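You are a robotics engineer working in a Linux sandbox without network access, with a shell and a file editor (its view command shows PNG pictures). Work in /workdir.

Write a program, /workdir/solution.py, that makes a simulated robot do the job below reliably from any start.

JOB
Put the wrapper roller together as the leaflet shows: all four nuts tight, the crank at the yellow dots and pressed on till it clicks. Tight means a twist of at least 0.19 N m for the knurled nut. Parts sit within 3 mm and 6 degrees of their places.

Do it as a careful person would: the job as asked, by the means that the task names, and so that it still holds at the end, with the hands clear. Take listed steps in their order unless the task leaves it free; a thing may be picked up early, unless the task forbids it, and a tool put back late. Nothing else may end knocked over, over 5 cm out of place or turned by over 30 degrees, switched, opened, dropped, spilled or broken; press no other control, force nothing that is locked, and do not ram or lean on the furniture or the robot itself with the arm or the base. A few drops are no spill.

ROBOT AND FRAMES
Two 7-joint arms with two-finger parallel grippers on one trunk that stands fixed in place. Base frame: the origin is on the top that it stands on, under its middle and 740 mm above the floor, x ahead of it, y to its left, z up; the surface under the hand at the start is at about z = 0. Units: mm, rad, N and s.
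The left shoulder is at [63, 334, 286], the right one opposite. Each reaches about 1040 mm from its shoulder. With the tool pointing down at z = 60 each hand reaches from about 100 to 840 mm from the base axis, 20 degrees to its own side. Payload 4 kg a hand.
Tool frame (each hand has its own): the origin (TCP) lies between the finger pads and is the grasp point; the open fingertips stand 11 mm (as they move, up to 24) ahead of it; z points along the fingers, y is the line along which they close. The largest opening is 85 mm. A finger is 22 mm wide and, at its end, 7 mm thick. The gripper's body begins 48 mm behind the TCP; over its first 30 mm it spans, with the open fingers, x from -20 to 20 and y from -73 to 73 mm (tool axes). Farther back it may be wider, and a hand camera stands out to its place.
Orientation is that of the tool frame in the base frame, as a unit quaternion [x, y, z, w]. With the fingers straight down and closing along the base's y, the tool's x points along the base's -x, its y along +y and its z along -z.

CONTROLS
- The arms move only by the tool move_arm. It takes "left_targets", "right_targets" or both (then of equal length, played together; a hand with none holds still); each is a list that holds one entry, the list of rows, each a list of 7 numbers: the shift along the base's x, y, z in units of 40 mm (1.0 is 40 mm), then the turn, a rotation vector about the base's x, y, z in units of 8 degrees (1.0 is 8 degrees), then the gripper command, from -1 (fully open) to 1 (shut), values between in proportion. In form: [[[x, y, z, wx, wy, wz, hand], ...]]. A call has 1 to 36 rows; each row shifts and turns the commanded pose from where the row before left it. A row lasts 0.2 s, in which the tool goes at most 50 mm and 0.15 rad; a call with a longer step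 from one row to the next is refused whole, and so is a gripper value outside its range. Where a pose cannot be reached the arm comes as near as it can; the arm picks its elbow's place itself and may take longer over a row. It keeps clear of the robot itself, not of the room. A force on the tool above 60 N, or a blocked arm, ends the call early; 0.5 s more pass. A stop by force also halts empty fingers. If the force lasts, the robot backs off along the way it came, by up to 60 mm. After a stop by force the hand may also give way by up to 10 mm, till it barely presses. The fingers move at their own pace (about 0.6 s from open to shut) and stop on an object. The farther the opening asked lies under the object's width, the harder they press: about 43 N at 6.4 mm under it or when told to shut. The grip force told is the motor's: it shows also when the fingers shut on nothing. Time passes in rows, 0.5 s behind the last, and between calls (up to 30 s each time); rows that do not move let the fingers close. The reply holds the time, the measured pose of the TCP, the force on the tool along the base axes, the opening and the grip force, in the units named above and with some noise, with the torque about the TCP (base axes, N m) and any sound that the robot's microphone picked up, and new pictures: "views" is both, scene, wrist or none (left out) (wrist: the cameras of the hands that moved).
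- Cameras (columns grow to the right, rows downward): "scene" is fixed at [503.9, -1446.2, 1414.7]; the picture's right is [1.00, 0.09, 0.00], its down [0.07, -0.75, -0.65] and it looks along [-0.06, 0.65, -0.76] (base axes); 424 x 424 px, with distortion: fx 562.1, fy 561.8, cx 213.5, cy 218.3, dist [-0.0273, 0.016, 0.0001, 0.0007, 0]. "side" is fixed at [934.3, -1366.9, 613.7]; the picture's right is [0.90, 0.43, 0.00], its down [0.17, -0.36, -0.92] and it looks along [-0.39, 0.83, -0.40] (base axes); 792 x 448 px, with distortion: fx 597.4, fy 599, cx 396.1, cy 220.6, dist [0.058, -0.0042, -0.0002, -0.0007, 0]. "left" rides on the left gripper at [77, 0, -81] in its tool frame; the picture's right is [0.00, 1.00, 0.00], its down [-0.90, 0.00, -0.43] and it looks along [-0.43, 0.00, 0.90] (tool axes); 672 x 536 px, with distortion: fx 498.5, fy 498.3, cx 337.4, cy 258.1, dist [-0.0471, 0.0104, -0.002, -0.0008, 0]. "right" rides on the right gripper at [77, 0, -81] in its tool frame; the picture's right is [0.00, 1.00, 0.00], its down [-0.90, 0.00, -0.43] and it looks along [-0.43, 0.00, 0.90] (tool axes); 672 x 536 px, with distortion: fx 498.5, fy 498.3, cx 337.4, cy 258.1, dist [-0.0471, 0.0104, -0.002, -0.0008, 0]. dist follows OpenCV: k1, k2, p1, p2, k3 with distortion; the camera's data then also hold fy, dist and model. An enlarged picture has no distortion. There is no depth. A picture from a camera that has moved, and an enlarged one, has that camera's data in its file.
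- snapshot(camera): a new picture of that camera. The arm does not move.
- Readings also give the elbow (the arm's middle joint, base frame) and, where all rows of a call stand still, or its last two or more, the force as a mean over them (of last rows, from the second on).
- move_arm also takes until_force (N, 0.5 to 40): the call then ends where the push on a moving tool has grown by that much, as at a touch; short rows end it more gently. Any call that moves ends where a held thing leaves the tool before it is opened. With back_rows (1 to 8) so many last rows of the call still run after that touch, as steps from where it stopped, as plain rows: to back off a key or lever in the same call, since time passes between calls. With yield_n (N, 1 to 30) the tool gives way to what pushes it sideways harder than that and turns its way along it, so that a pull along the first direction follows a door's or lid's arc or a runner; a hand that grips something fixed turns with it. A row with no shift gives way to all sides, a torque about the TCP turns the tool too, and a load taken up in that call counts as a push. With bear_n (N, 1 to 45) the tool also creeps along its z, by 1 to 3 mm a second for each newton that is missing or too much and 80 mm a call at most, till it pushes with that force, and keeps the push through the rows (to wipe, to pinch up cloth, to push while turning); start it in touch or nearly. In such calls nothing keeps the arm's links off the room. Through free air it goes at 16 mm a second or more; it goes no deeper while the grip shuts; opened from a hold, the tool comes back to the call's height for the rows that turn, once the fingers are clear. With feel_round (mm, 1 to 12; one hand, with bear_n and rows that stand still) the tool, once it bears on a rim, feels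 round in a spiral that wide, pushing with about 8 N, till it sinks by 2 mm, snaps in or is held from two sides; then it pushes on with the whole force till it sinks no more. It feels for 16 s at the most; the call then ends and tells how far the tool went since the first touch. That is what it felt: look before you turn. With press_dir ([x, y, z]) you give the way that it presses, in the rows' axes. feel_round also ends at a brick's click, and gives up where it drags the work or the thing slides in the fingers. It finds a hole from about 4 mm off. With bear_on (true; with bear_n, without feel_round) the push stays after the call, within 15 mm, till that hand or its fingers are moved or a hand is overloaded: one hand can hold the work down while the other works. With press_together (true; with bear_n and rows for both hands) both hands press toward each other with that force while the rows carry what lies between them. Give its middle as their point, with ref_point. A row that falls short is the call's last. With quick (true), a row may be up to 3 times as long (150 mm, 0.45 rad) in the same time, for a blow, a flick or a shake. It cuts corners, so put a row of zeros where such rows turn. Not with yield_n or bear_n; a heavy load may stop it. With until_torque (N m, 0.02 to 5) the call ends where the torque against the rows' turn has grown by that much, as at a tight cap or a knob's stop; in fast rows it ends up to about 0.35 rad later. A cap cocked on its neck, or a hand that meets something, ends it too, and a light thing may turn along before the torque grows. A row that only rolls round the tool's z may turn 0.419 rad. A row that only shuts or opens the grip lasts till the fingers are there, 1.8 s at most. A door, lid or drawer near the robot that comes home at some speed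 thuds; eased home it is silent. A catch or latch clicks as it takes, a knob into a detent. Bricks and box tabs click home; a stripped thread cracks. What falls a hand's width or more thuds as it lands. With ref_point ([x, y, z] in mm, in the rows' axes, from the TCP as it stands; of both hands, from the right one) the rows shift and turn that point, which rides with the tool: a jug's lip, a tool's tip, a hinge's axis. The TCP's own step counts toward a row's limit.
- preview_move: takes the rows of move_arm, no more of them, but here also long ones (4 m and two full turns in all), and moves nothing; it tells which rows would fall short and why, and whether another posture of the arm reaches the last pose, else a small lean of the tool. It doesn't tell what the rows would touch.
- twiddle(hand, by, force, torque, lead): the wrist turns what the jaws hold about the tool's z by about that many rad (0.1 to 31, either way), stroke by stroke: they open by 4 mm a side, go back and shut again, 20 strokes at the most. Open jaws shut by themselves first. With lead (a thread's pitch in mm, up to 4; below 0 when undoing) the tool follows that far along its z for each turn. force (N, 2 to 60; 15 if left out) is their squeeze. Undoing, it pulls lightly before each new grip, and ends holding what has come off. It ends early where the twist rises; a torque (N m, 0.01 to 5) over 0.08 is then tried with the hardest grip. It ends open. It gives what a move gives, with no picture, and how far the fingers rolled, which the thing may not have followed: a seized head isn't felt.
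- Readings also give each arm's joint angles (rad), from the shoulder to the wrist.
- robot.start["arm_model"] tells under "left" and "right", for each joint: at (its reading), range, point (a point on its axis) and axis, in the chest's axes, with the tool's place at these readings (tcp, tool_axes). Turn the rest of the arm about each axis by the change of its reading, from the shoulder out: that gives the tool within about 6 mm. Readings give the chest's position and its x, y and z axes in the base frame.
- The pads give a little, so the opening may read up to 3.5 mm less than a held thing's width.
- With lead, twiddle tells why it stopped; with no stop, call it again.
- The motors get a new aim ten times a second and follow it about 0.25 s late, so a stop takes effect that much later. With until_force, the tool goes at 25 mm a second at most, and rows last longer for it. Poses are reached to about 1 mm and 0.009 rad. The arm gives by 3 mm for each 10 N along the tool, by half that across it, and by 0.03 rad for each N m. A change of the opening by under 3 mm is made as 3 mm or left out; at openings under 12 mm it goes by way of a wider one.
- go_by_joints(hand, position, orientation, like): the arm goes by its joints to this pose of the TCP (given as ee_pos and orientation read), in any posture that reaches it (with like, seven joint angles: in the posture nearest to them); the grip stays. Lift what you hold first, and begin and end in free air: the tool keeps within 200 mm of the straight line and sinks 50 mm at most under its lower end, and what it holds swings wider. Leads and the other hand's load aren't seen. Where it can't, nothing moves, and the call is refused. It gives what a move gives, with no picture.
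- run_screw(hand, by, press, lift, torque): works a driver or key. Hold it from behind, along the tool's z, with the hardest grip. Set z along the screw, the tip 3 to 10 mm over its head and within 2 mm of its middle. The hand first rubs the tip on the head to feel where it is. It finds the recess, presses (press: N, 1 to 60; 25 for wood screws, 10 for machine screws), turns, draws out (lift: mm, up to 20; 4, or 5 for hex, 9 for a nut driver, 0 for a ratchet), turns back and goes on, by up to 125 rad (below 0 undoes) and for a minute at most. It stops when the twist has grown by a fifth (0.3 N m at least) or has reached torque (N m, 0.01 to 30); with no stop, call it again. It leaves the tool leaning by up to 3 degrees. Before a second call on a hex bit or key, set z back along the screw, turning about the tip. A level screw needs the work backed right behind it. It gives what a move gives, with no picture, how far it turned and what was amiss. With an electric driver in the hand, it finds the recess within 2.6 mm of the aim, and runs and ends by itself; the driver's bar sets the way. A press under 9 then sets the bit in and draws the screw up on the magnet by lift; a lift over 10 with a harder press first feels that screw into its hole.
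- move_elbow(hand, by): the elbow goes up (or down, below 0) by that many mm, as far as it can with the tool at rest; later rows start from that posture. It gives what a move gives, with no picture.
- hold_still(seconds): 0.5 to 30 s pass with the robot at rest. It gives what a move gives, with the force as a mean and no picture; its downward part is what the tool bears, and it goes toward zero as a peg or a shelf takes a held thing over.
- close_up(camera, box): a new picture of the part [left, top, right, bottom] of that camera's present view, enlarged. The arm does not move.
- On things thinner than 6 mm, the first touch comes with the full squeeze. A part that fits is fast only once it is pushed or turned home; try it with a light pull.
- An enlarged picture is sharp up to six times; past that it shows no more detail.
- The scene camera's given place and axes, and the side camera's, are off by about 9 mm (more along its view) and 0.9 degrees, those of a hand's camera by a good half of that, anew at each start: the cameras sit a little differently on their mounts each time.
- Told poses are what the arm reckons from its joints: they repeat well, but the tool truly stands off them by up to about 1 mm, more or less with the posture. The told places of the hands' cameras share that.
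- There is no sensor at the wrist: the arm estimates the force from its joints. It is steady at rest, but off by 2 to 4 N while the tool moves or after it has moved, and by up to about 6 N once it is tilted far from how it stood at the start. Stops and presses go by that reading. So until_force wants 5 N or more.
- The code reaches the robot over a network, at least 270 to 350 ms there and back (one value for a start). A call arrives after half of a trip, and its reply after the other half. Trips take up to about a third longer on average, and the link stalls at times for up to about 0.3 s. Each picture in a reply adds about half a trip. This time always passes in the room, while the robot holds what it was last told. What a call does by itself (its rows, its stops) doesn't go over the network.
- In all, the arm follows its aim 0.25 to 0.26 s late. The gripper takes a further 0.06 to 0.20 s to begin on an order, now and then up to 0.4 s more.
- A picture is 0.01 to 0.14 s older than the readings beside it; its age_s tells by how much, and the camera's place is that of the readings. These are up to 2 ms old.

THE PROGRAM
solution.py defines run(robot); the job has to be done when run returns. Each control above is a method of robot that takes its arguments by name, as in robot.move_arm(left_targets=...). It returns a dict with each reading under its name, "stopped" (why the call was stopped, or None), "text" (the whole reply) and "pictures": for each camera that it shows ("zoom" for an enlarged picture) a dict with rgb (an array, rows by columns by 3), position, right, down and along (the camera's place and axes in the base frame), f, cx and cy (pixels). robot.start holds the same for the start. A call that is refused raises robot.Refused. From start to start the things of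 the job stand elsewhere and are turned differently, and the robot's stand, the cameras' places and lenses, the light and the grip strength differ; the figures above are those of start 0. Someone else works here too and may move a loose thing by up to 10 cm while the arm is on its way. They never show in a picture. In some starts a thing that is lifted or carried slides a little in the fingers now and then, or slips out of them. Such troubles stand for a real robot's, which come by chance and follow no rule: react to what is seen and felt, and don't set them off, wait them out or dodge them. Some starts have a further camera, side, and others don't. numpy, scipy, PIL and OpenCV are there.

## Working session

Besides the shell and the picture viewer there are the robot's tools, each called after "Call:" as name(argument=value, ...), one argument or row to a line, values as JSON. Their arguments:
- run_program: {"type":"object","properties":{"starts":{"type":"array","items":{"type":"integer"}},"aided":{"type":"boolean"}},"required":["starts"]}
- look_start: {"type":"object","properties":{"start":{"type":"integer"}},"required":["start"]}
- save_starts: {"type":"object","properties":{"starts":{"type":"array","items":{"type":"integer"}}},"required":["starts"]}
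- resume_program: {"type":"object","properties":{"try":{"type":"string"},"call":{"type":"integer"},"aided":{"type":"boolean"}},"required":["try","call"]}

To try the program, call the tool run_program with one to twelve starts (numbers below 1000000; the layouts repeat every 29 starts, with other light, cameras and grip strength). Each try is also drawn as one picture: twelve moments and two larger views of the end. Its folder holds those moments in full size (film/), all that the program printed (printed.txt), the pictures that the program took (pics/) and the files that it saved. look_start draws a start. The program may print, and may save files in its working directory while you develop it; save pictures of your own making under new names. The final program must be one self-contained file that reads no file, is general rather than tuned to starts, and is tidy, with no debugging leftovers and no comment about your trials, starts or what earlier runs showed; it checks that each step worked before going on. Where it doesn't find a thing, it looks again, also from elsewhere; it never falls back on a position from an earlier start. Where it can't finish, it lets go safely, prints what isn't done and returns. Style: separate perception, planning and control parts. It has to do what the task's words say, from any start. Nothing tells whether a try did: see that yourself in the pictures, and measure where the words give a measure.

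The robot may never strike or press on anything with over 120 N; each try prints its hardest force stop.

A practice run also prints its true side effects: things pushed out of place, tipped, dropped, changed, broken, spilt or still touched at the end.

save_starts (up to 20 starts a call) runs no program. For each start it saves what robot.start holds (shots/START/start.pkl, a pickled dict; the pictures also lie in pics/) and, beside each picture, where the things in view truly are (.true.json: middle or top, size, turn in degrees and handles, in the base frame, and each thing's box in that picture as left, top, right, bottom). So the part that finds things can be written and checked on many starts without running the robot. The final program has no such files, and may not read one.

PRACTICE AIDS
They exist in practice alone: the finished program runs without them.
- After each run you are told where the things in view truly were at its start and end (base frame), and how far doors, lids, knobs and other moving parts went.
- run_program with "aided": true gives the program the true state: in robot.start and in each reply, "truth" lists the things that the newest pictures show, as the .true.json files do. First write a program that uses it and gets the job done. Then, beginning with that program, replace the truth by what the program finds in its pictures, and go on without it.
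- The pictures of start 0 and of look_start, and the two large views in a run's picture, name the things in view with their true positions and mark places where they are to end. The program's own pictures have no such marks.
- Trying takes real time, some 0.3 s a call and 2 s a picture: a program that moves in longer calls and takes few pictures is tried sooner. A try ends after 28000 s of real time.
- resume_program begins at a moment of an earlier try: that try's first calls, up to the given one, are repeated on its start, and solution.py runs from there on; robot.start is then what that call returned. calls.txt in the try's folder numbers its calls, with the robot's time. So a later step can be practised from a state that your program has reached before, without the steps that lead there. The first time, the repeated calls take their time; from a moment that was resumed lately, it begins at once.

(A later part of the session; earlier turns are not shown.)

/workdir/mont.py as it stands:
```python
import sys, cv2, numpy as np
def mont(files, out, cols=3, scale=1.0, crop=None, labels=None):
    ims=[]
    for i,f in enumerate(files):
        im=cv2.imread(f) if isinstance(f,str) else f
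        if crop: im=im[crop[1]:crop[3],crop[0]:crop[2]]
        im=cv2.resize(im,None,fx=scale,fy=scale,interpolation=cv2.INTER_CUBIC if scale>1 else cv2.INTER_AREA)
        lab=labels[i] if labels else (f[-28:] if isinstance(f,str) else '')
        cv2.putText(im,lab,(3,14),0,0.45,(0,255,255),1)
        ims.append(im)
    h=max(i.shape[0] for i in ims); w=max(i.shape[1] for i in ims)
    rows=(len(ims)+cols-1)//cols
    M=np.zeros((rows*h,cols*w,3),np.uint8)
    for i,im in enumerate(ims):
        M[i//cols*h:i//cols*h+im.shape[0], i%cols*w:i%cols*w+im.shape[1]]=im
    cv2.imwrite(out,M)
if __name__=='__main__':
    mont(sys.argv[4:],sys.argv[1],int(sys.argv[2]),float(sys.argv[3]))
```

Call:
run_program(
  starts=[45,47,51,52,53,54,55,56,57,58,59,60],
)

```text
start 45: the program ran to its end; ended at 1992 s after 772 calls; force stops 0; side effects: none; picture: runs/048_start45/film.png
truly, at the start (base frame, mm): side frame middle [232.0, -173.0, 44.0], turned -37.0 degrees; bridge bar middle [344.0, 23.0, 6.0], turned 35.0 degrees; bearing block middle [251.0, 61.0, 17.0], turned -122.0 degrees; bearing block middle [132.0, -233.0, 17.0], turned 106.0 degrees; dough ramp middle [252.0, -27.0, 29.0], turned -39.0 degrees; side frame middle [495.0, -320.0, 44.0], turned -48.0 degrees; bridge bar middle [412.0, -524.0, 6.0], turned 23.0 degrees; bearing block middle [278.0, -417.0, 17.0], turned -152.0 degrees; bearing block middle [677.0, -439.0, 17.0], turned 127.0 degrees; dough ramp middle [574.0, -404.0, 29.0], turned -87.0 degrees; drive roller middle [456.0, -146.0, 29.0], turned 45.0 degrees; pressure roller middle [498.0, -89.0, 29.0], turned 45.0 degrees; knurled nut middle [172.0, -50.0, 7.0], turned 102.0 degrees; knurled nut middle [178.0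, -114.0, 7.0], turned -165.0 degrees; knurled nut middle [367.0, -568.0, 7.0], turned 124.0 degrees; knurled nut middle [492.0, -483.0, 7.0], turned -152.0 degrees
truly, at the end (base frame, mm): side frame middle [298.0, -184.0, 58.0], turned -45.0 degrees; bridge bar middle [298.0, -184.0, 108.0], turned 135.0 degrees; bearing block middle [297.0, -184.0, 52.0], turned 135.0 degrees; bearing block middle [418.0, -304.0, 52.0], turned 135.0 degrees; dough ramp middle [318.0, -284.0, 43.0], turned -45.0 degrees; side frame middle [417.0, -304.0, 58.0], turned -45.0 degrees; bridge bar middle [418.0, -305.0, 108.0], turned 135.0 degrees; bearing block middle [417.0, -304.0, 85.0], turned 135.0 degrees; bearing block middle [297.0, -184.0, 85.0], turned 135.0 degrees; dough ramp middle [396.0, -206.0, 43.0], turned 135.0 degrees; drive roller middle [363.0, -249.0, 62.0], turned -135.0 degrees; pressure roller middle [355.0, -241.0, 95.0], turned 45.0 degrees; knurled nut middle [276.0, -205.0, 121.0], turned 133.0 degrees; knurled nut middle [318.0, -163.0, 121.0], turned 94.0 degrees; knurled nut middle [438.0, -283.0, 121.0], turned 118.0 degrees; knurled nut middle [396.0, -326.0, 121.0], turned 171.0 degrees

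start 47: the program ran to its end; ended at 1972 s after 751 calls; force stops 0; side effects: none; picture: runs/048_start47/film.png
truly, at the start (base frame, mm): side frame middle [221.0, -292.0, 44.0], turned -47.0 degrees; bridge bar middle [168.0, -402.0, 6.0], turned 21.0 degrees; bearing block middle [117.0, -246.0, 17.0], turned -17.0 degrees; bearing block middle [42.0, -95.0, 17.0], turned -3.0 degrees; dough ramp middle [323.0, -135.0, 29.0], turned -145.0 degrees; side frame middle [416.0, -515.0, 44.0], turned -41.0 degrees; bridge bar middle [685.0, -535.0, 6.0], turned -73.0 degrees; bearing block middle [481.0, -626.0, 17.0], turned -25.0 degrees; bearing block middle [546.0, -701.0, 17.0], turned 156.0 degrees; dough ramp middle [528.0, -552.0, 29.0], turned -62.0 degrees; drive roller middle [462.0, -299.0, 29.0], turned 46.0 degrees; pressure roller middle [502.0, -241.0, 29.0], turned 46.0 degrees; knurled nut middle [163.0, -170.0, 7.0], turned -20.0 degrees; knurled nut middle [177.0, -76.0, 7.0], turned 96.0 degrees; knurled nut middle [448.0, -680.0, 7.0], turned -41.0 degrees; knurled nut middle [593.0, -500.0, 7.0], turned 145.0 degrees
truly, at the end (base frame, mm): side frame middle [297.0, -325.0, 58.0], turned -45.0 degrees; bridge bar middle [297.0, -325.0, 108.0], turned 135.0 degrees; bearing block middle [418.0, -446.0, 52.0], turned 135.0 degrees; bearing block middle [296.0, -325.0, 52.0], turned 135.0 degrees; dough ramp middle [396.0, -347.0, 43.0], turned 135.0 degrees; side frame middle [417.0, -446.0, 58.0], turned 135.0 degrees; bridge bar middle [416.0, -446.0, 108.0], turned 135.0 degrees; bearing block middle [297.0, -325.0, 85.0], turned 135.0 degrees; bearing block middle [417.0, -446.0, 85.0], turned -45.0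 degrees; dough ramp middle [318.0, -425.0, 43.0], turned -45.0 degrees; drive roller middle [362.0, -390.0, 62.0], turned -135.0 degrees; pressure roller middle [353.0, -382.0, 95.0], turned 45.0 degrees; knurled nut middle [318.0, -304.0, 121.0], turned -95.0 degrees; knurled nut middle [276.0, -346.0, 121.0], turned -106.0 degrees; knurled nut middle [396.0, -467.0, 121.0], turned -125.0 degrees; knurled nut middle [438.0, -424.0, 121.0], turned 69.0 degrees

start 51: the program ran to its end; ended at 1871 s after 723 calls; force stops 0; side effects: none; picture: runs/048_start51/film.png
truly, at the start (base frame, mm): side frame middle [226.0, -172.0, 44.0], turned -22.0 degrees; bridge bar middle [221.0, -309.0, 6.0], turned 83.0 degrees; bearing block middle [67.0, -109.0, 17.0], turned -6.0 degrees; bearing block middle [403.0, -10.0, 17.0], turned -101.0 degrees; dough ramp middle [203.0, 23.0, 29.0], turned -73.0 degrees; side frame middle [282.0, -394.0, 44.0], turned -47.0 degrees; bridge bar middle [502.0, -365.0, 6.0], turned 125.0 degrees; bearing block middle [600.0, -514.0, 17.0], turned 148.0 degrees; bearing block middle [384.0, -460.0, 17.0], turned 116.0 degrees; dough ramp middle [620.0, -399.0, 29.0], turned -136.0 degrees; drive roller middle [463.0, -162.0, 29.0], turned 44.0 degrees; pressure roller middle [506.0, -106.0, 29.0], turned 44.0 degrees; knurled nut middle [152.0, -124.0, 7.0], turned -69.0 degrees; knurled nut middle [352.0, -57.0, 7.0], turned 89.0 degrees; knurled nut middle [490.0, -523.0, 7.0], turned 41.0 degrees; knurled nut middle [533.0, -501.0, 7.0], turned -89.0 degrees
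truly, at the end (base frame, mm): side frame middle [297.0, -185.0, 58.0], turned -45.0 degrees; bridge bar middle [297.0, -184.0, 108.0], turned 135.0 degrees; bearing block middle [297.0, -184.0, 85.0], turned 135.0 degrees; bearing block middle [296.0, -185.0, 52.0], turned 135.0 degrees; dough ramp middle [396.0, -205.0, 43.0], turned 135.0 degrees; side frame middle [417.0, -305.0, 58.0], turned 135.0 degrees; bridge bar middle [418.0, -304.0, 108.0], turned 135.0 degrees; bearing block middle [417.0, -305.0, 85.0], turned -45.0 degrees; bearing block middle [417.0, -305.0, 52.0], turned 135.0 degrees; dough ramp middle [318.0, -284.0, 43.0], turned -45.0 degrees; drive roller middle [362.0, -249.0, 62.0], turned -135.0 degrees; pressure roller middle [355.0, -242.0, 95.0], turned 46.0 degrees; knurled nut middle [318.0, -163.0, 121.0], turned -140.0 degrees; knurled nut middle [276.0, -205.0, 121.0], turned 158.0 degrees; knurled nut middle [396.0, -325.0, 121.0], turned 0.0 degrees; knurled nut middle [438.0, -283.0, 121.0], turned -171.0 degrees

start 52: the program ran to its end; ended at 2019 s after 768 calls; force stops 0; side effects: none; picture: runs/048_start52/film.png
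truly, at the start (base frame, mm): side frame middle [166.0, -265.0, 44.0], turned -29.0 degrees; bridge bar middle [346.0, 41.0, 6.0], turned -35.0 degrees; bearing block middle [145.0, -408.0, 17.0], turned -61.0 degrees; bearing block middle [264.0, -3.0, 17.0], turned 156.0 degrees; dough ramp middle [264.0, -100.0, 29.0], turned 40.0 degrees; side frame middle [444.0, -365.0, 44.0], turned -57.0 degrees; bridge bar middle [634.0, -266.0, 6.0], turned 84.0 degrees; bearing block middle [456.0, -431.0, 17.0], turned -71.0 degrees; bearing block middle [630.0, -424.0, 17.0], turned -104.0 degrees; dough ramp middle [558.0, -332.0, 29.0], turned -61.0 degrees; drive roller middle [457.0, -150.0, 29.0], turned 40.0 degrees; pressure roller middle [504.0, -97.0, 29.0], turned 40.0 degrees; knurled nut middle [69.0, -221.0, 7.0], turned -21.0 degrees; knurled nut middle [117.0, -122.0, 7.0], turned -137.0 degrees; knurled nut middle [512.0, -528.0, 7.0], turned 68.0 degrees; knurled nut middle [558.0, -509.0, 7.0], turned 60.0 degrees
truly, at the end (base frame, mm): side frame middle [296.0, -184.0, 58.0], turned -45.0 degrees; bridge bar middle [297.0, -184.0, 108.0], turned -45.0 degrees; bearing block middle [296.0, -184.0, 85.0], turned -45.0 degrees; bearing block middle [296.0, -184.0, 52.0], turned 135.0 degrees; dough ramp middle [396.0, -205.0, 43.0], turned 135.0 degrees; side frame middle [417.0, -304.0, 58.0], turned -45.0 degrees; bridge bar middle [417.0, -303.0, 108.0], turned 135.0 degrees; bearing block middle [417.0, -304.0, 85.0], turned -45.0 degrees; bearing block middle [417.0, -304.0, 52.0], turned -45.0 degrees; dough ramp middle [318.0, -283.0, 43.0], turned -45.0 degrees; drive roller middle [362.0, -248.0, 62.0], turned -135.0 degrees; pressure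 roller middle [353.0, -240.0, 95.0], turned 45.0 degrees; knurled nut middle [318.0, -163.0, 121.0], turned -104.0 degrees; knurled nut middle [276.0, -205.0, 121.0], turned 106.0 degrees; knurled nut middle [396.0, -325.0, 121.0], turned 36.0 degrees; knurled nut middle [438.0, -283.0, 121.0], turned -6.0 degrees

start 53: the program ran to its end; ended at 1937 s after 722 calls; force stops 0; side effects: none; picture: runs/048_start53/film.png
truly, at the start (base frame, mm): side frame middle [201.0, -452.0, 44.0], turned -8.0 degrees; bridge bar middle [252.0, -249.0, 6.0], turned 80.0 degrees; bearing block middle [101.0, -443.0, 17.0], turned 50.0 degrees; bearing block middle [204.0, -540.0, 17.0], turned 134.0 degrees; dough ramp middle [301.0, -108.0, 29.0], turned 2.0 degrees; side frame middle [330.0, -558.0, 44.0], turned -38.0 degrees; bridge bar middle [307.0, -655.0, 6.0], turned -153.0 degrees; bearing block middle [624.0, -351.0, 17.0], turned -105.0 degrees; bearing block middle [792.0, -395.0, 17.0], turned 82.0 degrees; dough ramp middle [507.0, -516.0, 29.0], turned 50.0 degrees; drive roller middle [456.0, -293.0, 29.0], turned 44.0 degrees; pressure roller middle [499.0, -237.0, 29.0], turned 44.0 degrees; knurled nut middle [46.0, -204.0, 7.0], turned -36.0 degrees; knurled nut middle [149.0, -27.0, 7.0], turned 67.0 degrees; knurled nut middle [607.0, -621.0, 7.0], turned -39.0 degrees; knurled nut middle [580.0, -587.0, 7.0], turned -120.0 degrees
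truly, at the end (base frame, mm): side frame middle [297.0, -325.0, 58.0], turned 135.0 degrees; bridge bar middle [297.0, -324.0, 108.0], turned 135.0 degrees; bearing block middle [418.0, -447.0, 52.0], turned -45.0 degrees; bearing block middle [296.0, -325.0, 85.0], turned -45.0 degrees; dough ramp middle [318.0, -425.0, 43.0], turned -45.0 degrees; side frame middle [417.0, -446.0, 58.0], turned 135.0 degrees; bridge bar middle [417.0, -445.0, 108.0], turned 134.0 degrees; bearing block middle [296.0, -325.0, 52.0], turned -45.0 degrees; bearing block middle [418.0, -447.0, 85.0], turned 135.0 degrees; dough ramp middle [396.0, -346.0, 43.0], turned 135.0 degrees; drive roller middle [362.0, -390.0, 62.0], turned -135.0 degrees; pressure roller middle [353.0, -382.0, 95.0], turned 45.0 degrees; knurled nut middle [318.0, -304.0, 121.0], turned -122.0 degrees; knurled nut middle [276.0, -346.0, 121.0], turned -7.0 degrees; knurled nut middle [396.0, -467.0, 121.0], turned -121.0 degrees; knurled nut middle [438.0, -425.0, 121.0], turned 156.0 degrees

start 54: the program ran to its end; ended at 2079 s after 776 calls; force stops 0; side effects: none; picture: runs/048_start54/film.png
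truly, at the start (base frame, mm): side frame middle [81.0, -190.0, 44.0], turned -20.0 degrees; bridge bar middle [4.0, -260.0, 6.0], turned -50.0 degrees; bearing block middle [290.0, 99.0, 17.0], turned 176.0 degrees; bearing block middle [94.0, 174.0, 17.0], turned -40.0 degrees; dough ramp middle [215.0, 60.0, 29.0], turned -47.0 degrees; side frame middle [196.0, -321.0, 44.0], turned -29.0 degrees; bridge bar middle [481.0, -472.0, 6.0], turned -47.0 degrees; bearing block middle [403.0, -382.0, 17.0], turned 13.0 degrees; bearing block middle [527.0, -137.0, 17.0], turned -138.0 degrees; dough ramp middle [525.0, -265.0, 29.0], turned -49.0 degrees; drive roller middle [369.0, -76.0, 29.0], turned 47.0 degrees; pressure roller middle [410.0, -18.0, 29.0], turned 47.0 degrees; knurled nut middle [115.0, -110.0, 7.0], turned 143.0 degrees; knurled nut middle [136.0, -51.0, 7.0], turned 139.0 degrees; knurled nut middle [522.0, -345.0, 7.0], turned -162.0 degrees; knurled nut middle [573.0, -367.0, 7.0], turned -27.0 degrees
truly, at the end (base frame, mm): side frame middle [226.0, -113.0, 58.0], turned -45.0 degrees; bridge bar middle [226.0, -113.0, 108.0], turned 135.0 degrees; bearing block middle [226.0, -112.0, 52.0], turned 135.0 degrees; bearing block middle [226.0, -112.0, 85.0], turned -45.0 degrees; dough ramp middle [248.0, -213.0, 43.0], turned -45.0 degrees; side frame middle [346.0, -233.0, 58.0], turned -45.0 degrees; bridge bar middle [346.0, -233.0, 108.0], turned 135.0 degrees; bearing block middle [347.0, -233.0, 85.0], turned -45.0 degrees; bearing block middle [347.0, -233.0, 52.0], turned 135.0 degrees; dough ramp middle [325.0, -134.0, 43.0], turned 135.0 degrees; drive roller middle [292.0, -177.0, 62.0], turned -135.0 degrees; pressure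 roller middle [283.0, -169.0, 95.0], turned 45.0 degrees; knurled nut middle [205.0, -134.0, 121.0], turned 69.0 degrees; knurled nut middle [248.0, -92.0, 121.0], turned 69.0 degrees; knurled nut middle [368.0, -212.0, 121.0], turned 112.0 degrees; knurled nut middle [325.0, -255.0, 121.0], turned 2.0 degrees

start 55: the program ran to its end; ended at 1302 s after 499 calls; force stops 0; side effects: none; picture: runs/048_start55/film.png
truly, at the start (base frame, mm): side frame middle [233.0, -224.0, 44.0], turned -64.0 degrees; bridge bar middle [150.0, -396.0, 6.0], turned -166.0 degrees; bearing block middle [342.0, -116.0, 17.0], turned 133.0 degrees; bearing block middle [195.0, -325.0, 17.0], turned -52.0 degrees; dough ramp middle [189.0, -9.0, 29.0], turned -40.0 degrees; side frame middle [464.0, -479.0, 44.0], turned -32.0 degrees; bridge bar middle [691.0, -336.0, 6.0], turned 47.0 degrees; bearing block middle [319.0, -544.0, 17.0], turned -167.0 degrees; bearing block middle [457.0, -565.0, 17.0], turned -101.0 degrees; dough ramp middle [571.0, -450.0, 29.0], turned -51.0 degrees; drive roller middle [480.0, -238.0, 29.0], turned 47.0 degrees; pressure roller middle [520.0, -180.0, 29.0], turned 47.0 degrees; knurled nut middle [126.0, -232.0, 7.0], turned 110.0 degrees; knurled nut middle [84.0, -79.0, 7.0], turned -163.0 degrees; knurled nut middle [454.0, -647.0, 7.0], turned 133.0 degrees; knurled nut middle [557.0, -607.0, 7.0], turned -133.0 degrees
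truly, at the end (base frame, mm): side frame middle [297.0, -255.0, 58.0], turned -45.0 degrees; bridge bar middle [150.0, -396.0, 6.0], turned -166.0 degrees; bearing block middle [342.0, -116.0, 17.0], turned 133.0 degrees; bearing block middle [195.0, -325.0, 17.0], turned -52.0 degrees; dough ramp middle [189.0, -9.0, 29.0], turned -40.0 degrees; side frame middle [510.0, -456.0, 27.0], turned -151.0 degrees; bridge bar middle [691.0, -336.0, 6.0], turned 47.0 degrees; bearing block middle [319.0, -544.0, 17.0], turned -167.0 degrees; bearing block middle [457.0, -565.0, 17.0], turned -101.0 degrees; dough ramp middle [584.0, -448.0, 29.0], turned -53.0 degrees; drive roller middle [480.0, -238.0, 29.0], turned 47.0 degrees; pressure roller middle [520.0, -180.0, 29.0], turned 47.0 degrees; knurled nut middle [126.0, -232.0, 7.0], turned 110.0 degrees; knurled nut middle [84.0, -79.0, 7.0], turned -163.0 degrees; knurled nut middle [454.0, -647.0, 7.0], turned 133.0 degrees; knurled nut middle [557.0, -607.0, 7.0], turned -133.0 degrees
FAILED Setback('no frame was found')

start 56: the program ran to its end; ended at 2168 s after 855 calls; force stops 0; side effects: none; picture: runs/048_start56/film.png
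truly, at the start (base frame, mm): side frame middle [212.0, -201.0, 44.0], turned -47.0 degrees; bridge bar middle [81.0, -212.0, 6.0], turned -60.0 degrees; bearing block middle [176.0, -148.0, 17.0], turned -26.0 degrees; bearing block middle [358.0, 50.0, 17.0], turned 146.0 degrees; dough ramp middle [198.0, -52.0, 29.0], turned -73.0 degrees; side frame middle [388.0, -439.0, 44.0], turned -49.0 degrees; bridge bar middle [273.0, -352.0, 6.0], turned 48.0 degrees; bearing block middle [511.0, -473.0, 17.0], turned -78.0 degrees; bearing block middle [781.0, -228.0, 17.0], turned -132.0 degrees; dough ramp middle [520.0, -346.0, 29.0], turned -40.0 degrees; drive roller middle [450.0, -146.0, 29.0], turned 40.0 degrees; pressure roller middle [497.0, -93.0, 29.0], turned 40.0 degrees; knurled nut middle [14.0, -90.0, 7.0], turned 35.0 degrees; knurled nut middle [245.0, 43.0, 7.0], turned 33.0 degrees; knurled nut middle [500.0, -561.0, 7.0], turned 50.0 degrees; knurled nut middle [422.0, -507.0, 7.0], turned 67.0 degrees
truly, at the end (base frame, mm): side frame middle [296.0, -185.0, 58.0], turned -45.0 degrees; bridge bar middle [298.0, -184.0, 108.0], turned -45.0 degrees; bearing block middle [297.0, -184.0, 85.0], turned -45.0 degrees; bearing block middle [296.0, -185.0, 52.0], turned 135.0 degrees; dough ramp middle [396.0, -205.0, 43.0], turned 135.0 degrees; side frame middle [417.0, -305.0, 58.0], turned 135.0 degrees; bridge bar middle [417.0, -304.0, 108.0], turned -45.0 degrees; bearing block middle [417.0, -306.0, 52.0], turned -45.0 degrees; bearing block middle [417.0, -305.0, 85.0], turned 135.0 degrees; dough ramp middle [318.0, -283.0, 43.0], turned -45.0 degrees; drive roller middle [362.0, -250.0, 62.0], turned -135.0 degrees; pressure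 roller middle [354.0, -241.0, 95.0], turned 45.0 degrees; knurled nut middle [318.0, -163.0, 121.0], turned -54.0 degrees; knurled nut middle [276.0, -205.0, 121.0], turned -146.0 degrees; knurled nut middle [438.0, -283.0, 121.0], turned 70.0 degrees; knurled nut middle [396.0, -325.0, 121.0], turned 29.0 degrees

start 57: the program ran to its end; ended at 2221 s after 871 calls; force stops 0; side effects: none; picture: runs/048_start57/film.png
truly, at the start (base frame, mm): side frame middle [147.0, -98.0, 44.0], turned -58.0 degrees; bridge bar middle [207.0, -408.0, 6.0], turned 144.0 degrees; bearing block middle [272.0, 73.0, 17.0], turned 50.0 degrees; bearing block middle [80.0, -244.0, 17.0], turned 114.0 degrees; dough ramp middle [194.0, 28.0, 29.0], turned 163.0 degrees; side frame middle [305.0, -438.0, 44.0], turned -48.0 degrees; bridge bar middle [439.0, -402.0, 6.0], turned 21.0 degrees; bearing block middle [686.0, -336.0, 17.0], turned 169.0 degrees; bearing block middle [422.0, -499.0, 17.0], turned 19.0 degrees; dough ramp middle [496.0, -333.0, 29.0], turned -29.0 degrees; drive roller middle [385.0, -148.0, 29.0], turned 48.0 degrees; pressure roller middle [425.0, -90.0, 29.0], turned 48.0 degrees; knurled nut middle [55.0, -190.0, 7.0], turned -42.0 degrees; knurled nut middle [100.0, -26.0, 7.0], turned 116.0 degrees; knurled nut middle [445.0, -568.0, 7.0], turned 177.0 degrees; knurled nut middle [563.0, -437.0, 7.0], turned -152.0 degrees
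truly, at the end (base frame, mm): side frame middle [227.0, -184.0, 58.0], turned -45.0 degrees; bridge bar middle [347.0, -304.0, 108.0], turned 135.0 degrees; bearing block middle [226.0, -184.0, 52.0], turned -45.0 degrees; bearing block middle [226.0, -183.0, 85.0], turned -45.0 degrees; dough ramp middle [326.0, -205.0, 43.0], turned 135.0 degrees; side frame middle [347.0, -303.0, 58.0], turned -45.0 degrees; bridge bar middle [227.0, -184.0, 108.0], turned 135.0 degrees; bearing block middle [347.0, -304.0, 85.0], turned 135.0 degrees; bearing block middle [347.0, -304.0, 52.0], turned 135.0 degrees; dough ramp middle [247.0, -284.0, 43.0], turned -45.0 degrees; drive roller middle [292.0, -249.0, 62.0], turned -135.0 degrees; pressure roller middle [283.0, -240.0, 95.0], turned 45.0 degrees; knurled nut middle [205.0, -205.0, 121.0], turned -133.0 degrees; knurled nut middle [247.0, -163.0, 121.0], turned 55.0 degrees; knurled nut middle [368.0, -283.0, 121.0], turned 102.0 degrees; knurled nut middle [325.0, -325.0, 121.0], turned -83.0 degrees

start 58: the program ran to its end; ended at 1880 s after 694 calls; force stops 0; side effects: none; picture: runs/048_start58/film.png
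truly, at the start (base frame, mm): side frame middle [199.0, -267.0, 44.0], turned -66.0 degrees; bridge bar middle [250.0, -425.0, 6.0], turned 71.0 degrees; bearing block middle [234.0, 2.0, 17.0], turned 18.0 degrees; bearing block middle [334.0, 26.0, 17.0], turned -132.0 degrees; dough ramp middle [299.0, -93.0, 29.0], turned 23.0 degrees; side frame middle [461.0, -403.0, 44.0], turned -42.0 degrees; bridge bar middle [335.0, -475.0, 6.0], turned -105.0 degrees; bearing block middle [854.0, -282.0, 17.0], turned -141.0 degrees; bearing block middle [592.0, -487.0, 17.0], turned 48.0 degrees; dough ramp middle [572.0, -368.0, 29.0], turned -56.0 degrees; drive roller middle [492.0, -183.0, 29.0], turned 44.0 degrees; pressure roller middle [536.0, -127.0, 29.0], turned 44.0 degrees; knurled nut middle [187.0, -174.0, 7.0], turned -84.0 degrees; knurled nut middle [76.0, -40.0, 7.0], turned -166.0 degrees; knurled nut middle [558.0, -576.0, 7.0], turned 87.0 degrees; knurled nut middle [460.0, -558.0, 7.0], turned 43.0 degrees
truly, at the end (base frame, mm): side frame middle [332.0, -220.0, 58.0], turned -45.0 degrees; bridge bar middle [452.0, -340.0, 108.0], turned -45.0 degrees; bearing block middle [332.0, -220.0, 85.0], turned -45.0 degrees; bearing block middle [332.0, -220.0, 52.0], turned 135.0 degrees; dough ramp middle [354.0, -319.0, 43.0], turned -45.0 degrees; side frame middle [452.0, -340.0, 58.0], turned 135.0 degrees; bridge bar middle [333.0, -219.0, 108.0], turned -45.0 degrees; bearing block middle [452.0, -340.0, 85.0], turned -45.0 degrees; bearing block middle [452.0, -340.0, 52.0], turned 135.0 degrees; dough ramp middle [431.0, -240.0, 43.0], turned 135.0 degrees; drive roller middle [397.0, -285.0, 62.0], turned -135.0 degrees; pressure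 roller middle [389.0, -277.0, 95.0], turned 45.0 degrees; knurled nut middle [311.0, -241.0, 121.0], turned -154.0 degrees; knurled nut middle [354.0, -198.0, 121.0], turned 99.0 degrees; knurled nut middle [431.0, -361.0, 121.0], turned 7.0 degrees; knurled nut middle [474.0, -319.0, 121.0], turned -22.0 degrees

start 59: the program ran to its end; ended at 2331 s after 906 calls; force stops 0; side effects: none; picture: runs/048_start59/film.png
truly, at the start (base frame, mm): side frame middle [185.0, -221.0, 44.0], turned -51.0 degrees; bridge bar middle [263.0, -385.0, 6.0], turned -4.0 degrees; bearing block middle [211.0, -57.0, 17.0], turned -107.0 degrees; bearing block middle [35.0, -235.0, 17.0], turned 72.0 degrees; dough ramp middle [309.0, 7.0, 29.0], turned 40.0 degrees; side frame middle [500.0, -383.0, 44.0], turned -78.0 degrees; bridge bar middle [490.0, -489.0, 6.0], turned 125.0 degrees; bearing block middle [585.0, -355.0, 17.0], turned -147.0 degrees; bearing block middle [630.0, -252.0, 17.0], turned 48.0 degrees; dough ramp middle [549.0, -602.0, 29.0], turned -131.0 degrees; drive roller middle [460.0, -153.0, 29.0], turned 48.0 degrees; pressure roller middle [499.0, -94.0, 29.0], turned 48.0 degrees; knurled nut middle [67.0, -147.0, 7.0], turned 62.0 degrees; knurled nut middle [221.0, -133.0, 7.0], turned 168.0 degrees; knurled nut middle [438.0, -473.0, 7.0], turned -66.0 degrees; knurled nut middle [671.0, -382.0, 7.0], turned 59.0 degrees
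truly, at the end (base frame, mm): side frame middle [297.0, -184.0, 58.0], turned -45.0 degrees; bridge bar middle [418.0, -304.0, 108.0], turned 135.0 degrees; bearing block middle [296.0, -184.0, 52.0], turned 135.0 degrees; bearing block middle [297.0, -184.0, 85.0], turned 135.0 degrees; dough ramp middle [396.0, -205.0, 43.0], turned 135.0 degrees; side frame middle [417.0, -305.0, 58.0], turned -45.0 degrees; bridge bar middle [297.0, -183.0, 108.0], turned 135.0 degrees; bearing block middle [418.0, -304.0, 52.0], turned 135.0 degrees; bearing block middle [417.0, -305.0, 85.0], turned -45.0 degrees; dough ramp middle [318.0, -283.0, 43.0], turned -45.0 degrees; drive roller middle [362.0, -248.0, 62.0], turned -135.0 degrees; pressure roller middle [354.0, -242.0, 95.0], turned 45.0 degrees; knurled nut middle [438.0, -283.0, 121.0], turned -145.0 degrees; knurled nut middle [276.0, -205.0, 121.0], turned 95.0 degrees; knurled nut middle [318.0, -163.0, 121.0], turned -120.0 degrees; knurled nut middle [396.0, -325.0, 121.0], turned -17.0 degrees

start 60: the program ran to its end; ended at 1993 s after 764 calls; force stops 0; side effects: none; picture: runs/048_start60/film.png
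truly, at the start (base frame, mm): side frame middle [228.0, -485.0, 44.0], turned -52.0 degrees; bridge bar middle [86.0, -443.0, 6.0], turned -119.0 degrees; bearing block middle [192.0, -441.0, 17.0], turned -13.0 degrees; bearing block middle [394.0, -137.0, 17.0], turned -23.0 degrees; dough ramp middle [208.0, -262.0, 29.0], turned -62.0 degrees; side frame middle [319.0, -569.0, 44.0], turned -27.0 degrees; bridge bar middle [396.0, -673.0, 6.0], turned -81.0 degrees; bearing block middle [633.0, -392.0, 17.0], turned 150.0 degrees; bearing block middle [452.0, -607.0, 17.0], turned 154.0 degrees; dough ramp middle [615.0, -515.0, 29.0], turned 104.0 degrees; drive roller middle [476.0, -313.0, 29.0], turned 46.0 degrees; pressure roller middle [517.0, -256.0, 29.0], turned 46.0 degrees; knurled nut middle [75.0, -187.0, 7.0], turned -121.0 degrees; knurled nut middle [207.0, -31.0, 7.0], turned 170.0 degrees; knurled nut middle [476.0, -717.0, 7.0], turned 112.0 degrees; knurled nut middle [518.0, -691.0, 7.0], turned -137.0 degrees
truly, at the end (base frame, mm): side frame middle [297.0, -325.0, 58.0], turned -45.0 degrees; bridge bar middle [417.0, -446.0, 108.0], turned 135.0 degrees; bearing block middle [296.0, -325.0, 85.0], turned 135.0 degrees; bearing block middle [296.0, -325.0, 52.0], turned -45.0 degrees; dough ramp middle [397.0, -347.0, 43.0], turned 135.0 degrees; side frame middle [418.0, -446.0, 58.0], turned 135.0 degrees; bridge bar middle [297.0, -325.0, 108.0], turned -45.0 degrees; bearing block middle [418.0, -446.0, 52.0], turned -45.0 degrees; bearing block middle [418.0, -446.0, 85.0], turned -45.0 degrees; dough ramp middle [318.0, -424.0, 43.0], turned -45.0 degrees; drive roller middle [362.0, -390.0, 62.0], turned -135.0 degrees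; pressure roller middle [353.0, -382.0, 95.0], turned 45.0 degrees; knurled nut middle [318.0, -304.0, 121.0], turned 136.0 degrees; knurled nut middle [276.0, -346.0, 121.0], turned 73.0 degrees; knurled nut middle [396.0, -467.0, 121.0], turned 90.0 degrees; knurled nut middle [438.0, -424.0, 121.0], turned 159.0 degrees
```

```bash
cd /workdir && cat ev.sh && N=12 ./ev.sh 048 45 47 51 52 53 54 56 57 58 59 60 | cut -c1-150; echo; cut -c1-170 runs/048_start55/log.txt | sed -n '1,200p' | grep -v "^survey\|elbow\|pads\|  cal" | head -90
```

```text
#!/bin/bash
# ev.sh RUN starts... : the events of some tries
r=$1; shift
for s in "$@"; do echo "== $s"; grep -E "STEP|BENCH|LOST|SETBACK|fallen|put down|RELAY|hop|preview|CHAOS|Error|NUDGE|crank hangs" runs/${r}_start$s/log.txt | awk '/^STEP/{s=$0;next} {if(s!="")print s; s=""; print}' | sed 's/ would fall short: row [0-9, ]*(/ /; s/ (1 is at the shoulder)//; s/; short by.*//; s/  */ /g' | cut -c1-130 | uniq -c | sed 's/^ *1 //' | head -${N:-40}; done
== 45
STEP lower plain block call 100
 RELAY block right [ 460.07 -410.04 16.5 ]
 put down block [ 460.07 -410.04 16.5 ] [0. 0. 1.] True False [ 0.1 -0.21 0.13] [2.9 1.3 2.7]
 RELAY block right [235.86 109.05 16.5 ]
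 put down block [235.86 109.05 16.5 ] [0. 0. 1.] True False [0.31 0.21 0.13] [ 2.5 -0.5 1.7]
STEP plain back nut call 470
 preview right hand row 5: joint 6, 7 at its end
 preview right hand row 4: the arm would meet the robot's body
 preview right hand row 5: joint 6, 7 at its end
 preview right hand row 4: joint 6, 7 at its end
STEP crank call 686
 crank hangs 6.52 [ 0.59 -0.29 -0.02]
== 47
STEP lower plain block call 116
 RELAY block right [ 360.83 -651.1 16.5 ]
 put down block [ 360.83 -651.1 16.5 ] [0. 0. 1.] True False [ 0.17 -0.53 0.26] [-0.4 -0.4 2.6]
 RELAY block right [262.05 -57.09 16.5 ]
 put down block [262.05 -57.09 16.5 ] [0. 0. 1.] True False [0.63 0.21 0.1 ] [ 0.5 -1.4 0. ]
STEP crank call 674
 crank hangs 12.66 [ 0.21 -0.22 -0.06]
 crank hangs -0.88 [0.18 0.37 0.1 ]
== 51
STEP upper plain block call 237
 RELAY block right [311.58 35.31 16.5 ]
 put down block [311.58 35.31 16.5 ] [0. 0. 1.] True False [ 0.32 -0.1 0.34] [ 0.6 -1. 0.8]
STEP dotted front nut call 508
 preview right hand row 3: joint 6, 7 at its end
 preview right hand row 5: joint 6, 7 at its end
      2  preview right hand row 3: joint 6, 7 at its end
STEP crank call 648
 crank hangs 12.51 [ 1.52 -0.7 -0.01]
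 crank hangs -0.87 [ 1.45 -0.42 0.23]
== 52
STEP upper plain block call 226
 RELAY block right [ 407.67 -608.75 16.5 ]
 put down block [ 407.67 -608.75 16.5 ] [0. 0. 1.] True False [-0.36 0.01 -0.18] [ 0.7 -1.1 0.3]
STEP dotted bar call 404
LOST the bar was missed by the fingers
STEP plain front nut call 459
SETBACK Setback('the nut lies otherwise than thought')
STEP plain back nut call 502
SETBACK Setback('the nut lies otherwise than thought')
STEP crank call 694
 crank hangs 12.84 [ 0.43 -0.3 -0.02]
 crank hangs -2.04 [0.56 0.69 0.28]
== 53
 hop True [-2.6 -0.42 -2.85 1.32 0.23 1.58 -2.03] [-0.23 0.56 0.47 1.16 0.1 1.31 -1.14]
 hop True [ 2.51 -0.84 2.37 0.76 0.5 1.31 0.13] [ 1.13 0.07 0.06 2.16 -0.17 1.33 -0.29]
STEP lower plain block call 129
 RELAY block right [ 385.59 -625.71 16.5 ]
 put down block [ 385.59 -625.71 16.5 ] [0. 0. 1.] True False [-0.47 0.03 0.02] [-2.4 -0.7 5.4]
STEP crank call 642
 crank hangs 7.23 [ 0.2 -0.32 0.04]
 crank hangs -0.93 [-0.3 0.06 0.26]
== 54
STEP plain bar call 346
 RELAY bar right [ 388.33 -390.32 6. ]
 preview right hand row 25: joint 6, 7 at its end
 preview right hand row 22: joint 6, 7 at its end
 hop False [ 2.58 0.47 -1.24 2.21 0.34 1.62 -0.27] [ 2.58 0.47 -1.24 2.21 0.34 1.62 -0.27]
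SETBACK Setback('there is no way to a free spot')
 put down bar [ 388.33 -390.32 6. ] [ 0. 0. -1.] True False [-0.06 -0.38 -0.37] [1.9 2.3 1. ]
STEP crank call 694
 crank hangs 12.38 [-0.02 -0.28 -0.01]
 crank hangs -1.78 [-0.04 0.58 0.2 ]
== 56
STEP upper dotted block call 261
 RELAY block right [ 509. -460.41 16.5 ]
 put down block [ 509. -460.41 16.5 ] [0. 0. 1.] True False [0.3 0.13 0. ] [-0.7 -2.5 0.7]
STEP plain front nut call 429
SETBACK Setback('the nut lies otherwise than thought')
STEP plain back nut call 474
 preview right hand row 10: joint 6, 7 at its end
 preview right hand row 8: joint 1, 7 at its end
 preview right hand row 13: joint 6, 7 at its end
STEP back ramp call 632
LOST the ramp slipped out of the fingers
 fallen ramp 0.91 [ 451.95 -202.86 44.38] [0.16 0.99 0.01]
== 57
STEP upper plain block call 262
 RELAY block left [189.83 -63.95 16.5 ]
 put down block [189.83 -63.95 16.5 ] [0. 0. 1.] True False [-0.2 0.31 0.18] [-1.4 0.6 1.2]
STEP upper dotted block call 328
LOST the block slipped out of the fingers
 fallen block 0.56 [ 671.59 -228.99 17. ] [-0. 0. -1.]
 RELAY block right [ 364.5 -632.73 13. ]
 put down block [ 364.5 -632.73 13. ] [1. 0. 0.] False False [-0.11 0.1 1.49] [-0.4 1.5 -0.5]
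LOST the block was left to find its rest
 fallen block 0.74 [ 362.6 -632.47 13.33] [ 1. -0.01 0. ]
 RELAY block right [ 487.93 -508.68 16.5 ]
 put down block [ 487.93 -508.68 16.5 ] [0. 0. 1.] True False [ 0.11 -0.34 -0.1 ] [ 0.5 0.8 -0.8]
== 58
STEP upper dotted block call 271
 RELAY block right [ 470.78 -470.89 16.5 ]
 put down block [ 470.78 -470.89 16.5 ] [0. 0. 1.] True False [ 0.08 -0.34 -0.43] [0.9 0.7 2.3]
STEP plain back nut call 459
 preview right hand row 25: joint 6, 7 at its end
STEP crank call 625
 crank hangs 11.17 [ 1. -0.47 -0.09]
 crank hangs -1.51 [ 0.47 -0.3 0.18]
== 59
STEP upper plain block call 236
 RELAY block right [ 410.3 -608.3 16.5]
 put down block [ 410.3 -608.3 16.5] [0. 0. 1.] True False [0.44 0.04 0.11] [-0.2 -0.7 2.3]
STEP plain back nut call 463
LOST the nut slipped out of the fingers
 fallen nut 0.78 [ 124.89 -122.11 6.82] [ 0.1 -0. 0.99]
LOST the nut slipped out of the fingers
 fallen nut 0.8 [116.19 -64.59 6.85] [ 0. -0. -1.]
 RELAY nut right [ 484.48 -533.98 12.39]
 put down nut [ 484.48 -533.98 12.39] [-0.87 -0.5 0. ] False False [ 0.19 -0.2 -0.14] [ 0. 1. -0.2]
LOST the nut was left to find its rest
 hop True [-2.75 -0.83 -2.4 1.29 0.24 1.44 -1.93] [-0.05 0.47 0.51 1.51 -0.05 1.23 -1.56]
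== 60
 hop True [-2.52 -0.43 -2.72 1.31 0.18 1.58 -1.98] [ 1.77 -0.11 -0.1 1.97 0.29 1.51 -2.27]
STEP plain bar call 322
LOST the bar slipped out of the fingers
 fallen bar 0.88 [ 247. -528.58 6.72] [-0.02 0. -1. ]
STEP dotted back nut call 549
LOST the nut is not where it was
STEP back ramp call 634
 RELAY ramp right [ 410.92 -650.08 29. ]
 put down ramp [ 410.92 -650.08 29. ] [0. 0. 1.] True False [ 0.24 -0.62 0.98] [2.2 0.7 0.5]
STEP crank call 687
 crank hangs 11.95 [ 0.4 -0.29 -0.03]
 crank hangs -0.51 [0.12 0.28 0.06]

calibrated [-0.36  0.13 14.75] [0.87 0.8  0.86 0.89 0.89 0.83] [ 356.05 -314.12    0.02]
== CHECKPOINT 0 call 79 t 170.9 real 196
STEP plain frame call 79
  pick frame [ 231.57 -224.43   44.25] off [-0.08 -0.77 -0.  ] 0.01 support 0.87 lean 10
  gap 17.9 26.1 [ 0.8 -1.7 -0.8]
  load [-0.26 -0.3  -0.03  0.29 -0.01  0.  ] 0.93 17.9
   plate [ 0.01  0.33 -0.49] [ 0.07  0.04 -0.06] 0.89
  line up [  2.12   1.87 -11.39] [-0.21 -0.01  0.2 ]
  load [-0.06 -0.03  0.05  0.02  0.    0.02] 0.93 17.9
   plate [ 0.21  0.22 -0.43] [ 0.09  0.04 -0.03] 0.88
  line up [ 0.21 -0.37  0.08] [0.21 0.15 0.22]
   stopped stopped in row 12 (right hand): the force on the tool changed by as much as was asked; the commanded pose now lies on the row's line, as far along as the tool 
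  pushed [  0.28   0.59 100.72] [-0.21 -0.15 -0.22] [ 1.1 -1.  -1.5] [0.13 0.18 0.12]
   feel None
   stopped stopped in row 5 (right hand): the force on the tool changed by as much as was asked; the commanded pose now lies on the row's line, as far along as the tool g
  pushed [-0.42 -0.61  0.32] [-0.79 -0.26 -0.14] [ 1.4  0.1 -0.6] [0.01 0.1  0.05]
  confirm 0.87 [ 0.93 -1.26 -0.72] 0.23
== CHECKPOINT 1 call 116 t 238.4 real 235
STEP dotted frame call 116
  pick frame [ 462.73 -478.31   44.25] off [ 0.14 -0.21 -0.  ] 0.05 support 0.85 lean 0
  gap 17.9 26.6 [ 0.5 -1.2  0.6]
   HEARD thud
   stopped stopped in row 25 (right hand): the held thing left the tool; the commanded pose is now the measured one
LOST the frame slipped out of the fingers
== CHECKPOINT e131 call 131 t 266.6 real 250
  fallen frame 0.49 [ 509.4  -455.35   27.72] [ 0.9  -0.    0.43]
  doubtful ramp [ 570.2  -449.04   29.  ] False
  fallen frame 0.43 [ 509.42 -455.65   27.29] [ 0.9  -0.    0.43]
  fallen frame 0.46 [ 509.42 -455.86   27.44] [0.9  0.   0.43]
  fallen frame 0.0 None None
  fallen frame 0.24 [ 501.71 -492.21   29.28] [-0.94 -0.17  0.29]
  fallen frame 0.48 [ 509.5  -455.69   28.03] [0.9  0.01 0.43]
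  fallen frame 0.55 [ 509.68 -455.5    27.97] [-0.9   0.    0.43]
  fallen frame 0.22 [ 600.1  -152.96  144.9 ] [-0.27  0.17 -0.95]
  fallen frame 0.0 None None
  fallen frame 0.41 [ 509.4 -455.6   27.2] [ 0.9  -0.    0.43]
  fallen frame 0.33 [ 483.45 -459.83   53.44] [ 0.23 -0.93  0.29]
  fallen frame 0.0 None None
  fallen frame 0.19 [ 448.38 -473.83   52.6 ] [-0.24  0.93 -0.28]
  fallen frame 0.48 [ 509.55 -455.77   27.91] [0.9  0.01 0.43]
  fallen frame 0.55 [ 509.43 -455.61   27.53] [ 0.9  -0.01  0.43]
  fallen frame 0.18 [ 497.57 -363.69   83.43] [ 0.69 -0.12 -0.72]
  fallen frame 0.0 None None
Traceback (most recent call last):
  File "solution.py", line 2633, in run
    log('STEP',step.name,'call',robot.n); job.do(step); save(job,robot,str(i+1))
                                          ~~~~~~^^^^^^
  File "solution.py", line 2556, in do
    raise Setback(reason)
<run_path>.Setback: no frame was found
```

View /workdir/runs/048_start55/film.png

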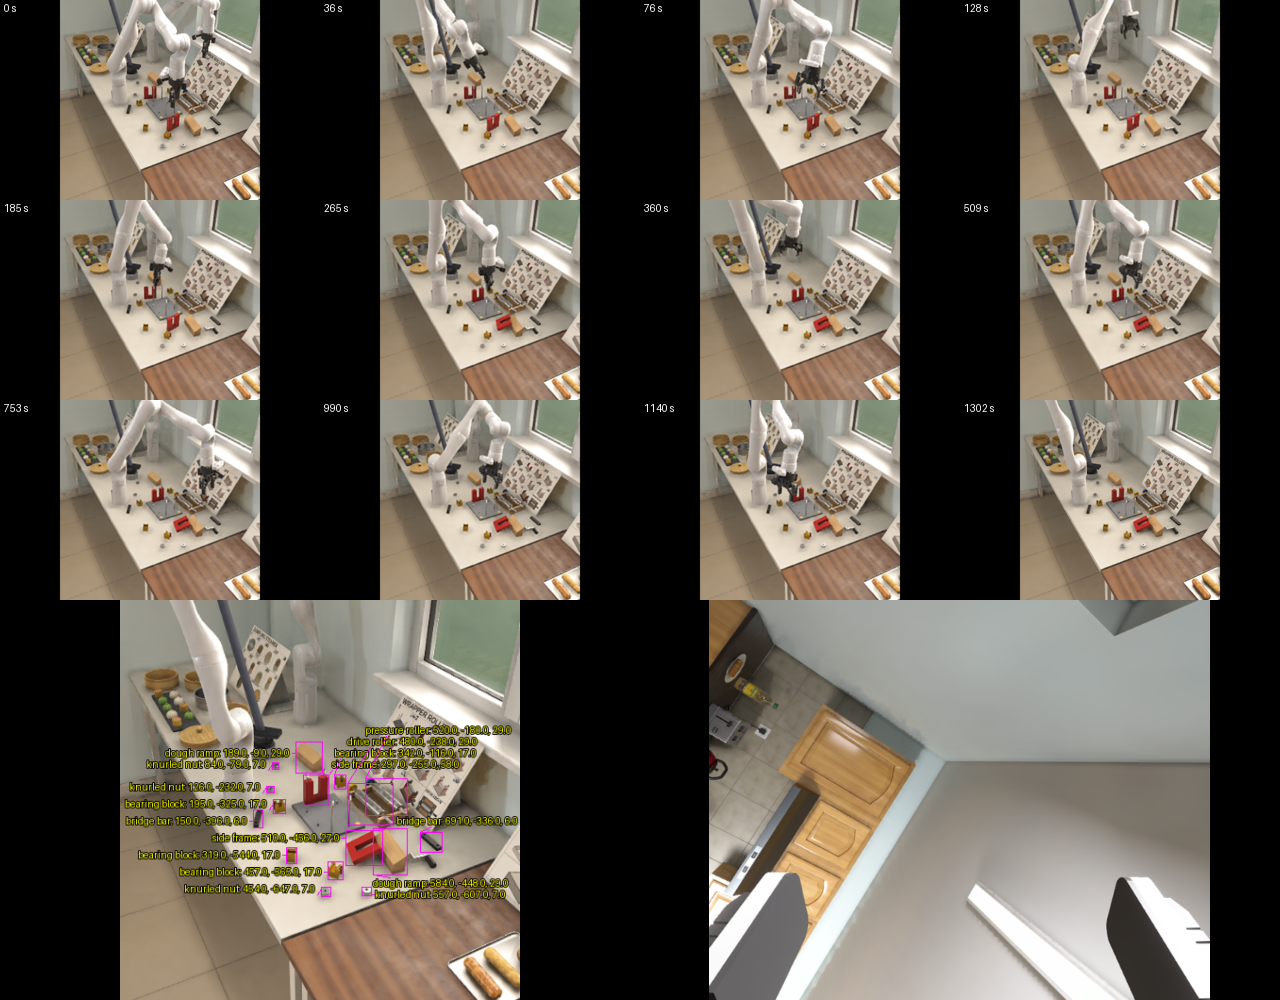

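```bash
cd /workdir && cat devlib.py | head -70 && cat t21.py && ls runs/048_start55/pics | sed -n '14,30p' | tr '\n' ' '
```

```text
import json,cv2,pickle,numpy as np
from lib import *
np.set_printoptions(precision=2,suppress=True,linewidth=170)
def loadpic(f):
    d=json.load(open(f[:-4]+'.json')); d['rgb']=cv2.imread(f)[:,:,::-1].copy(); return d
def draw(view,bodies,img=None,s=1,col=(0,255,0),blockers=()):
    if img is None: img=cv2.resize(view.rgb[:,:,::-1].copy(),None,fx=s,fy=s,interpolation=cv2.INTER_CUBIC)
    for b in bodies:
        _,px,_=view.trace(b,blockers)
        for x,y in (px+.5)*s-.5:
            img[int(round(y)),int(round(x))]=col
    return img
import glob
from mont import mont
def survey(r):
    d=pickle.load(open(glob.glob(f'runs/{r}/survey.pkl')[0],'rb'))
    vs=[View(s['pic'],d['err'],Body(finger_shape(85),s['tool'])) for s in d['shots']]
    return d,vs,Body(PLATE,d['plate'],'plate')
RUNS=['011_start10','012_start2','012_start25','012_start28','013_start0','013_start5','013_start13','013_start6','013_start20']
TRUTH=pickle.load(open('/workdir/truth.pkl','rb'))
NAME={'side frame':'frame','bridge bar':'bar','bearing block':'block','dough ramp':'ramp','knurled nut':'nut','crank':'crank','drive roller':'drive roller','pressure roller':'pressure roller'}
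def truth_bodies(s):
    out=[]
    for t in TRUTH[s%29]:
        k=NAME[t['name']]
        if k in('crank','drive roller','pressure roller'): continue
        out.append(Body(PARTS[k].shape,pose((*t['centre'][:2],0),(0,0,t['yaw']*DEG)),k))
    return out
def crop(view,body,size=160,others=(),pad=1.5):
    c=view.project(body.centre); r=body.shape.radius*view.scale(body.centre)*pad; s=size/(2*r)
    A=np.array([[s,0,size/2-s*c[0]],[0,s,size/2-s*c[1]]])
    im=cv2.warpAffine(view.rgb[:,:,::-1].copy(),A,(size,size),flags=cv2.INTER_CUBIC)
    for b,col in [(body,(0,255,0))]+[(o,(255,0,255)) for o in others]:
        for x,y in view.trace(b)[1]@A[:,:2].T+A[:,2]:
            if 0<=x<size-1 and 0<=y<size-1: im[int(round(y)),int(round(x))]=col
    return im
def truth_world(s):
    st=pickle.load(open(f'/workdir/shots/{s}/start.pkl','rb')); K=Kinematics(st,'right')
    stand=Body(stand_shape([K.shoulder,Kinematics(st,'left').shoulder]),np.eye(4),'stand')
    R={NAME[t['name']]:t for t in TRUTH[s]}; a,b=np.array(R['drive roller']['centre']),np.array(R['pressure roller']['centre'])
    c=place(spin(Z,45*DEG),(a+b)/2); u=round((c[0]-25)/50)*50+25; v=round((c[1]-167-30)/50)*50+30
    plate=Body(PLATE,spin(Z,-45*DEG)@pose((u,v,0)),'plate'); yaw=spin(Z,(R['drive roller']['yaw']-90)*DEG)
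    room=[stand,Body(CRADLE,pose((*((a+b)/2)[:2],0))@yaw,'cradle'),Body(LEAFLET,plate.pose@pose((0,255,0)),'leaflet'),Body(WALL,plate.pose@pose((0,255,0)),'wall')]
    loose=truth_bodies(s)+[Body(PARTS[k].shape,pose(R[k]['centre'])@yaw,k) for k in ('drive roller','pressure roller')]
    return K,World(room,plate,loose)
SH={'plate':PLATE,'cradle':CRADLE,'leaflet':LEAFLET,'wall':WALL,**{k:p.shape for k,p in PARTS.items()}}
class CK:
    def __init__(s,path,side='right'):
        s.d=d=pickle.load(open('/workdir/runs/'+path,'rb')); s.dir='/workdir/runs/'+path.split('/')[0]; s.side=side
        s.err=d['hands'][side]['err']; dec=lambda e:e and Body(SH[e[0]],e[1],e[0])
        s.world=World([dec(e) for e in d['room']],dec(d['plate']),[dec(e) for e in d['loose']],{k:dec(e) for k,e in d['fitted'].items()})
        s.mount=inverse(Arm(type('R',(),{'start':d['start']}),side).tool)@told_camera(d['start']['pictures'][side]); s.load=dec(d['hands'][side]['load']); s.grey=d['grey']
    def view(s,n,gap=85):
        pic=loadpic(n if isinstance(n,str) else f'{s.dir}/pics/{n:03d}_{s.side}.png'); return View(pic,s.err,Body(finger_shape(gap),told_camera(pic)@inverse(s.mount)))
def full(c):
    st=c.d['start']; K=Kinematics(st,c.side)
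    c.world.room.insert(0,Body(stand_shape([Kinematics(st,s).shoulder for s in('right','left')]),np.eye(4),'stand')); return Planner(K,c.world)
def pic_of(run,call,side='right'):
    snaps=[int(l.split()[0]) for l in open(f'/workdir/runs/{run}/calls.txt') if 'snapshot' in l]
    files=sorted((f for f in glob.glob(f'/workdir/runs/{run}/pics/*.png') if not f.split('/')[-1].startswith('000')),key=lambda f:int(f.split('/')[-1].split('_')[0]))
    return files[len(files)-len(snaps)+snaps.index(call)]
def pics_after(run,call,n=3):
    snaps=[int(l.split()[0]) for l in open(f'/workdir/runs/{run}/calls.txt') if 'snapshot' in l]
    return [pic_of(run,c) for c in snaps if c>call][:n]
from devlib import *
import lib,sys,time
out=[]; lib.log=lambda *w: out.append(w)
cases=pickle.load(open('fallen_cases.pkl','rb')); k,n=int(sys.argv[1]),int(sys.argv[2])
for R,e,kind,old,P in sorted(cases,key=lambda c:c[3])[k::n]:
    c=CK(f'{R}/ck_e{e}.pkl'); full(c); vs=[c.view(f) for f in P]; t0=time.time()
    spot=np.mean([v.cast(v.middle,35)[0] for v in vs],0)*(1,1,0)
    find_fallen(vs,kind,c.grey,c.world.bodies(),spot,[]); w=out[-1]
    print(R,e,kind,old,w[2],w[3],w[4],round(time.time()-t0),flush=True)
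018_right.png 023_right.json 023_right.png 027_right.json 027_right.png 032_right.json 032_right.png 037_right.json 037_right.png 043_right.json 043_right.png 049_right.json 049_right.png 055_right.json 055_right.png 062_right.json 062_right.png 
```

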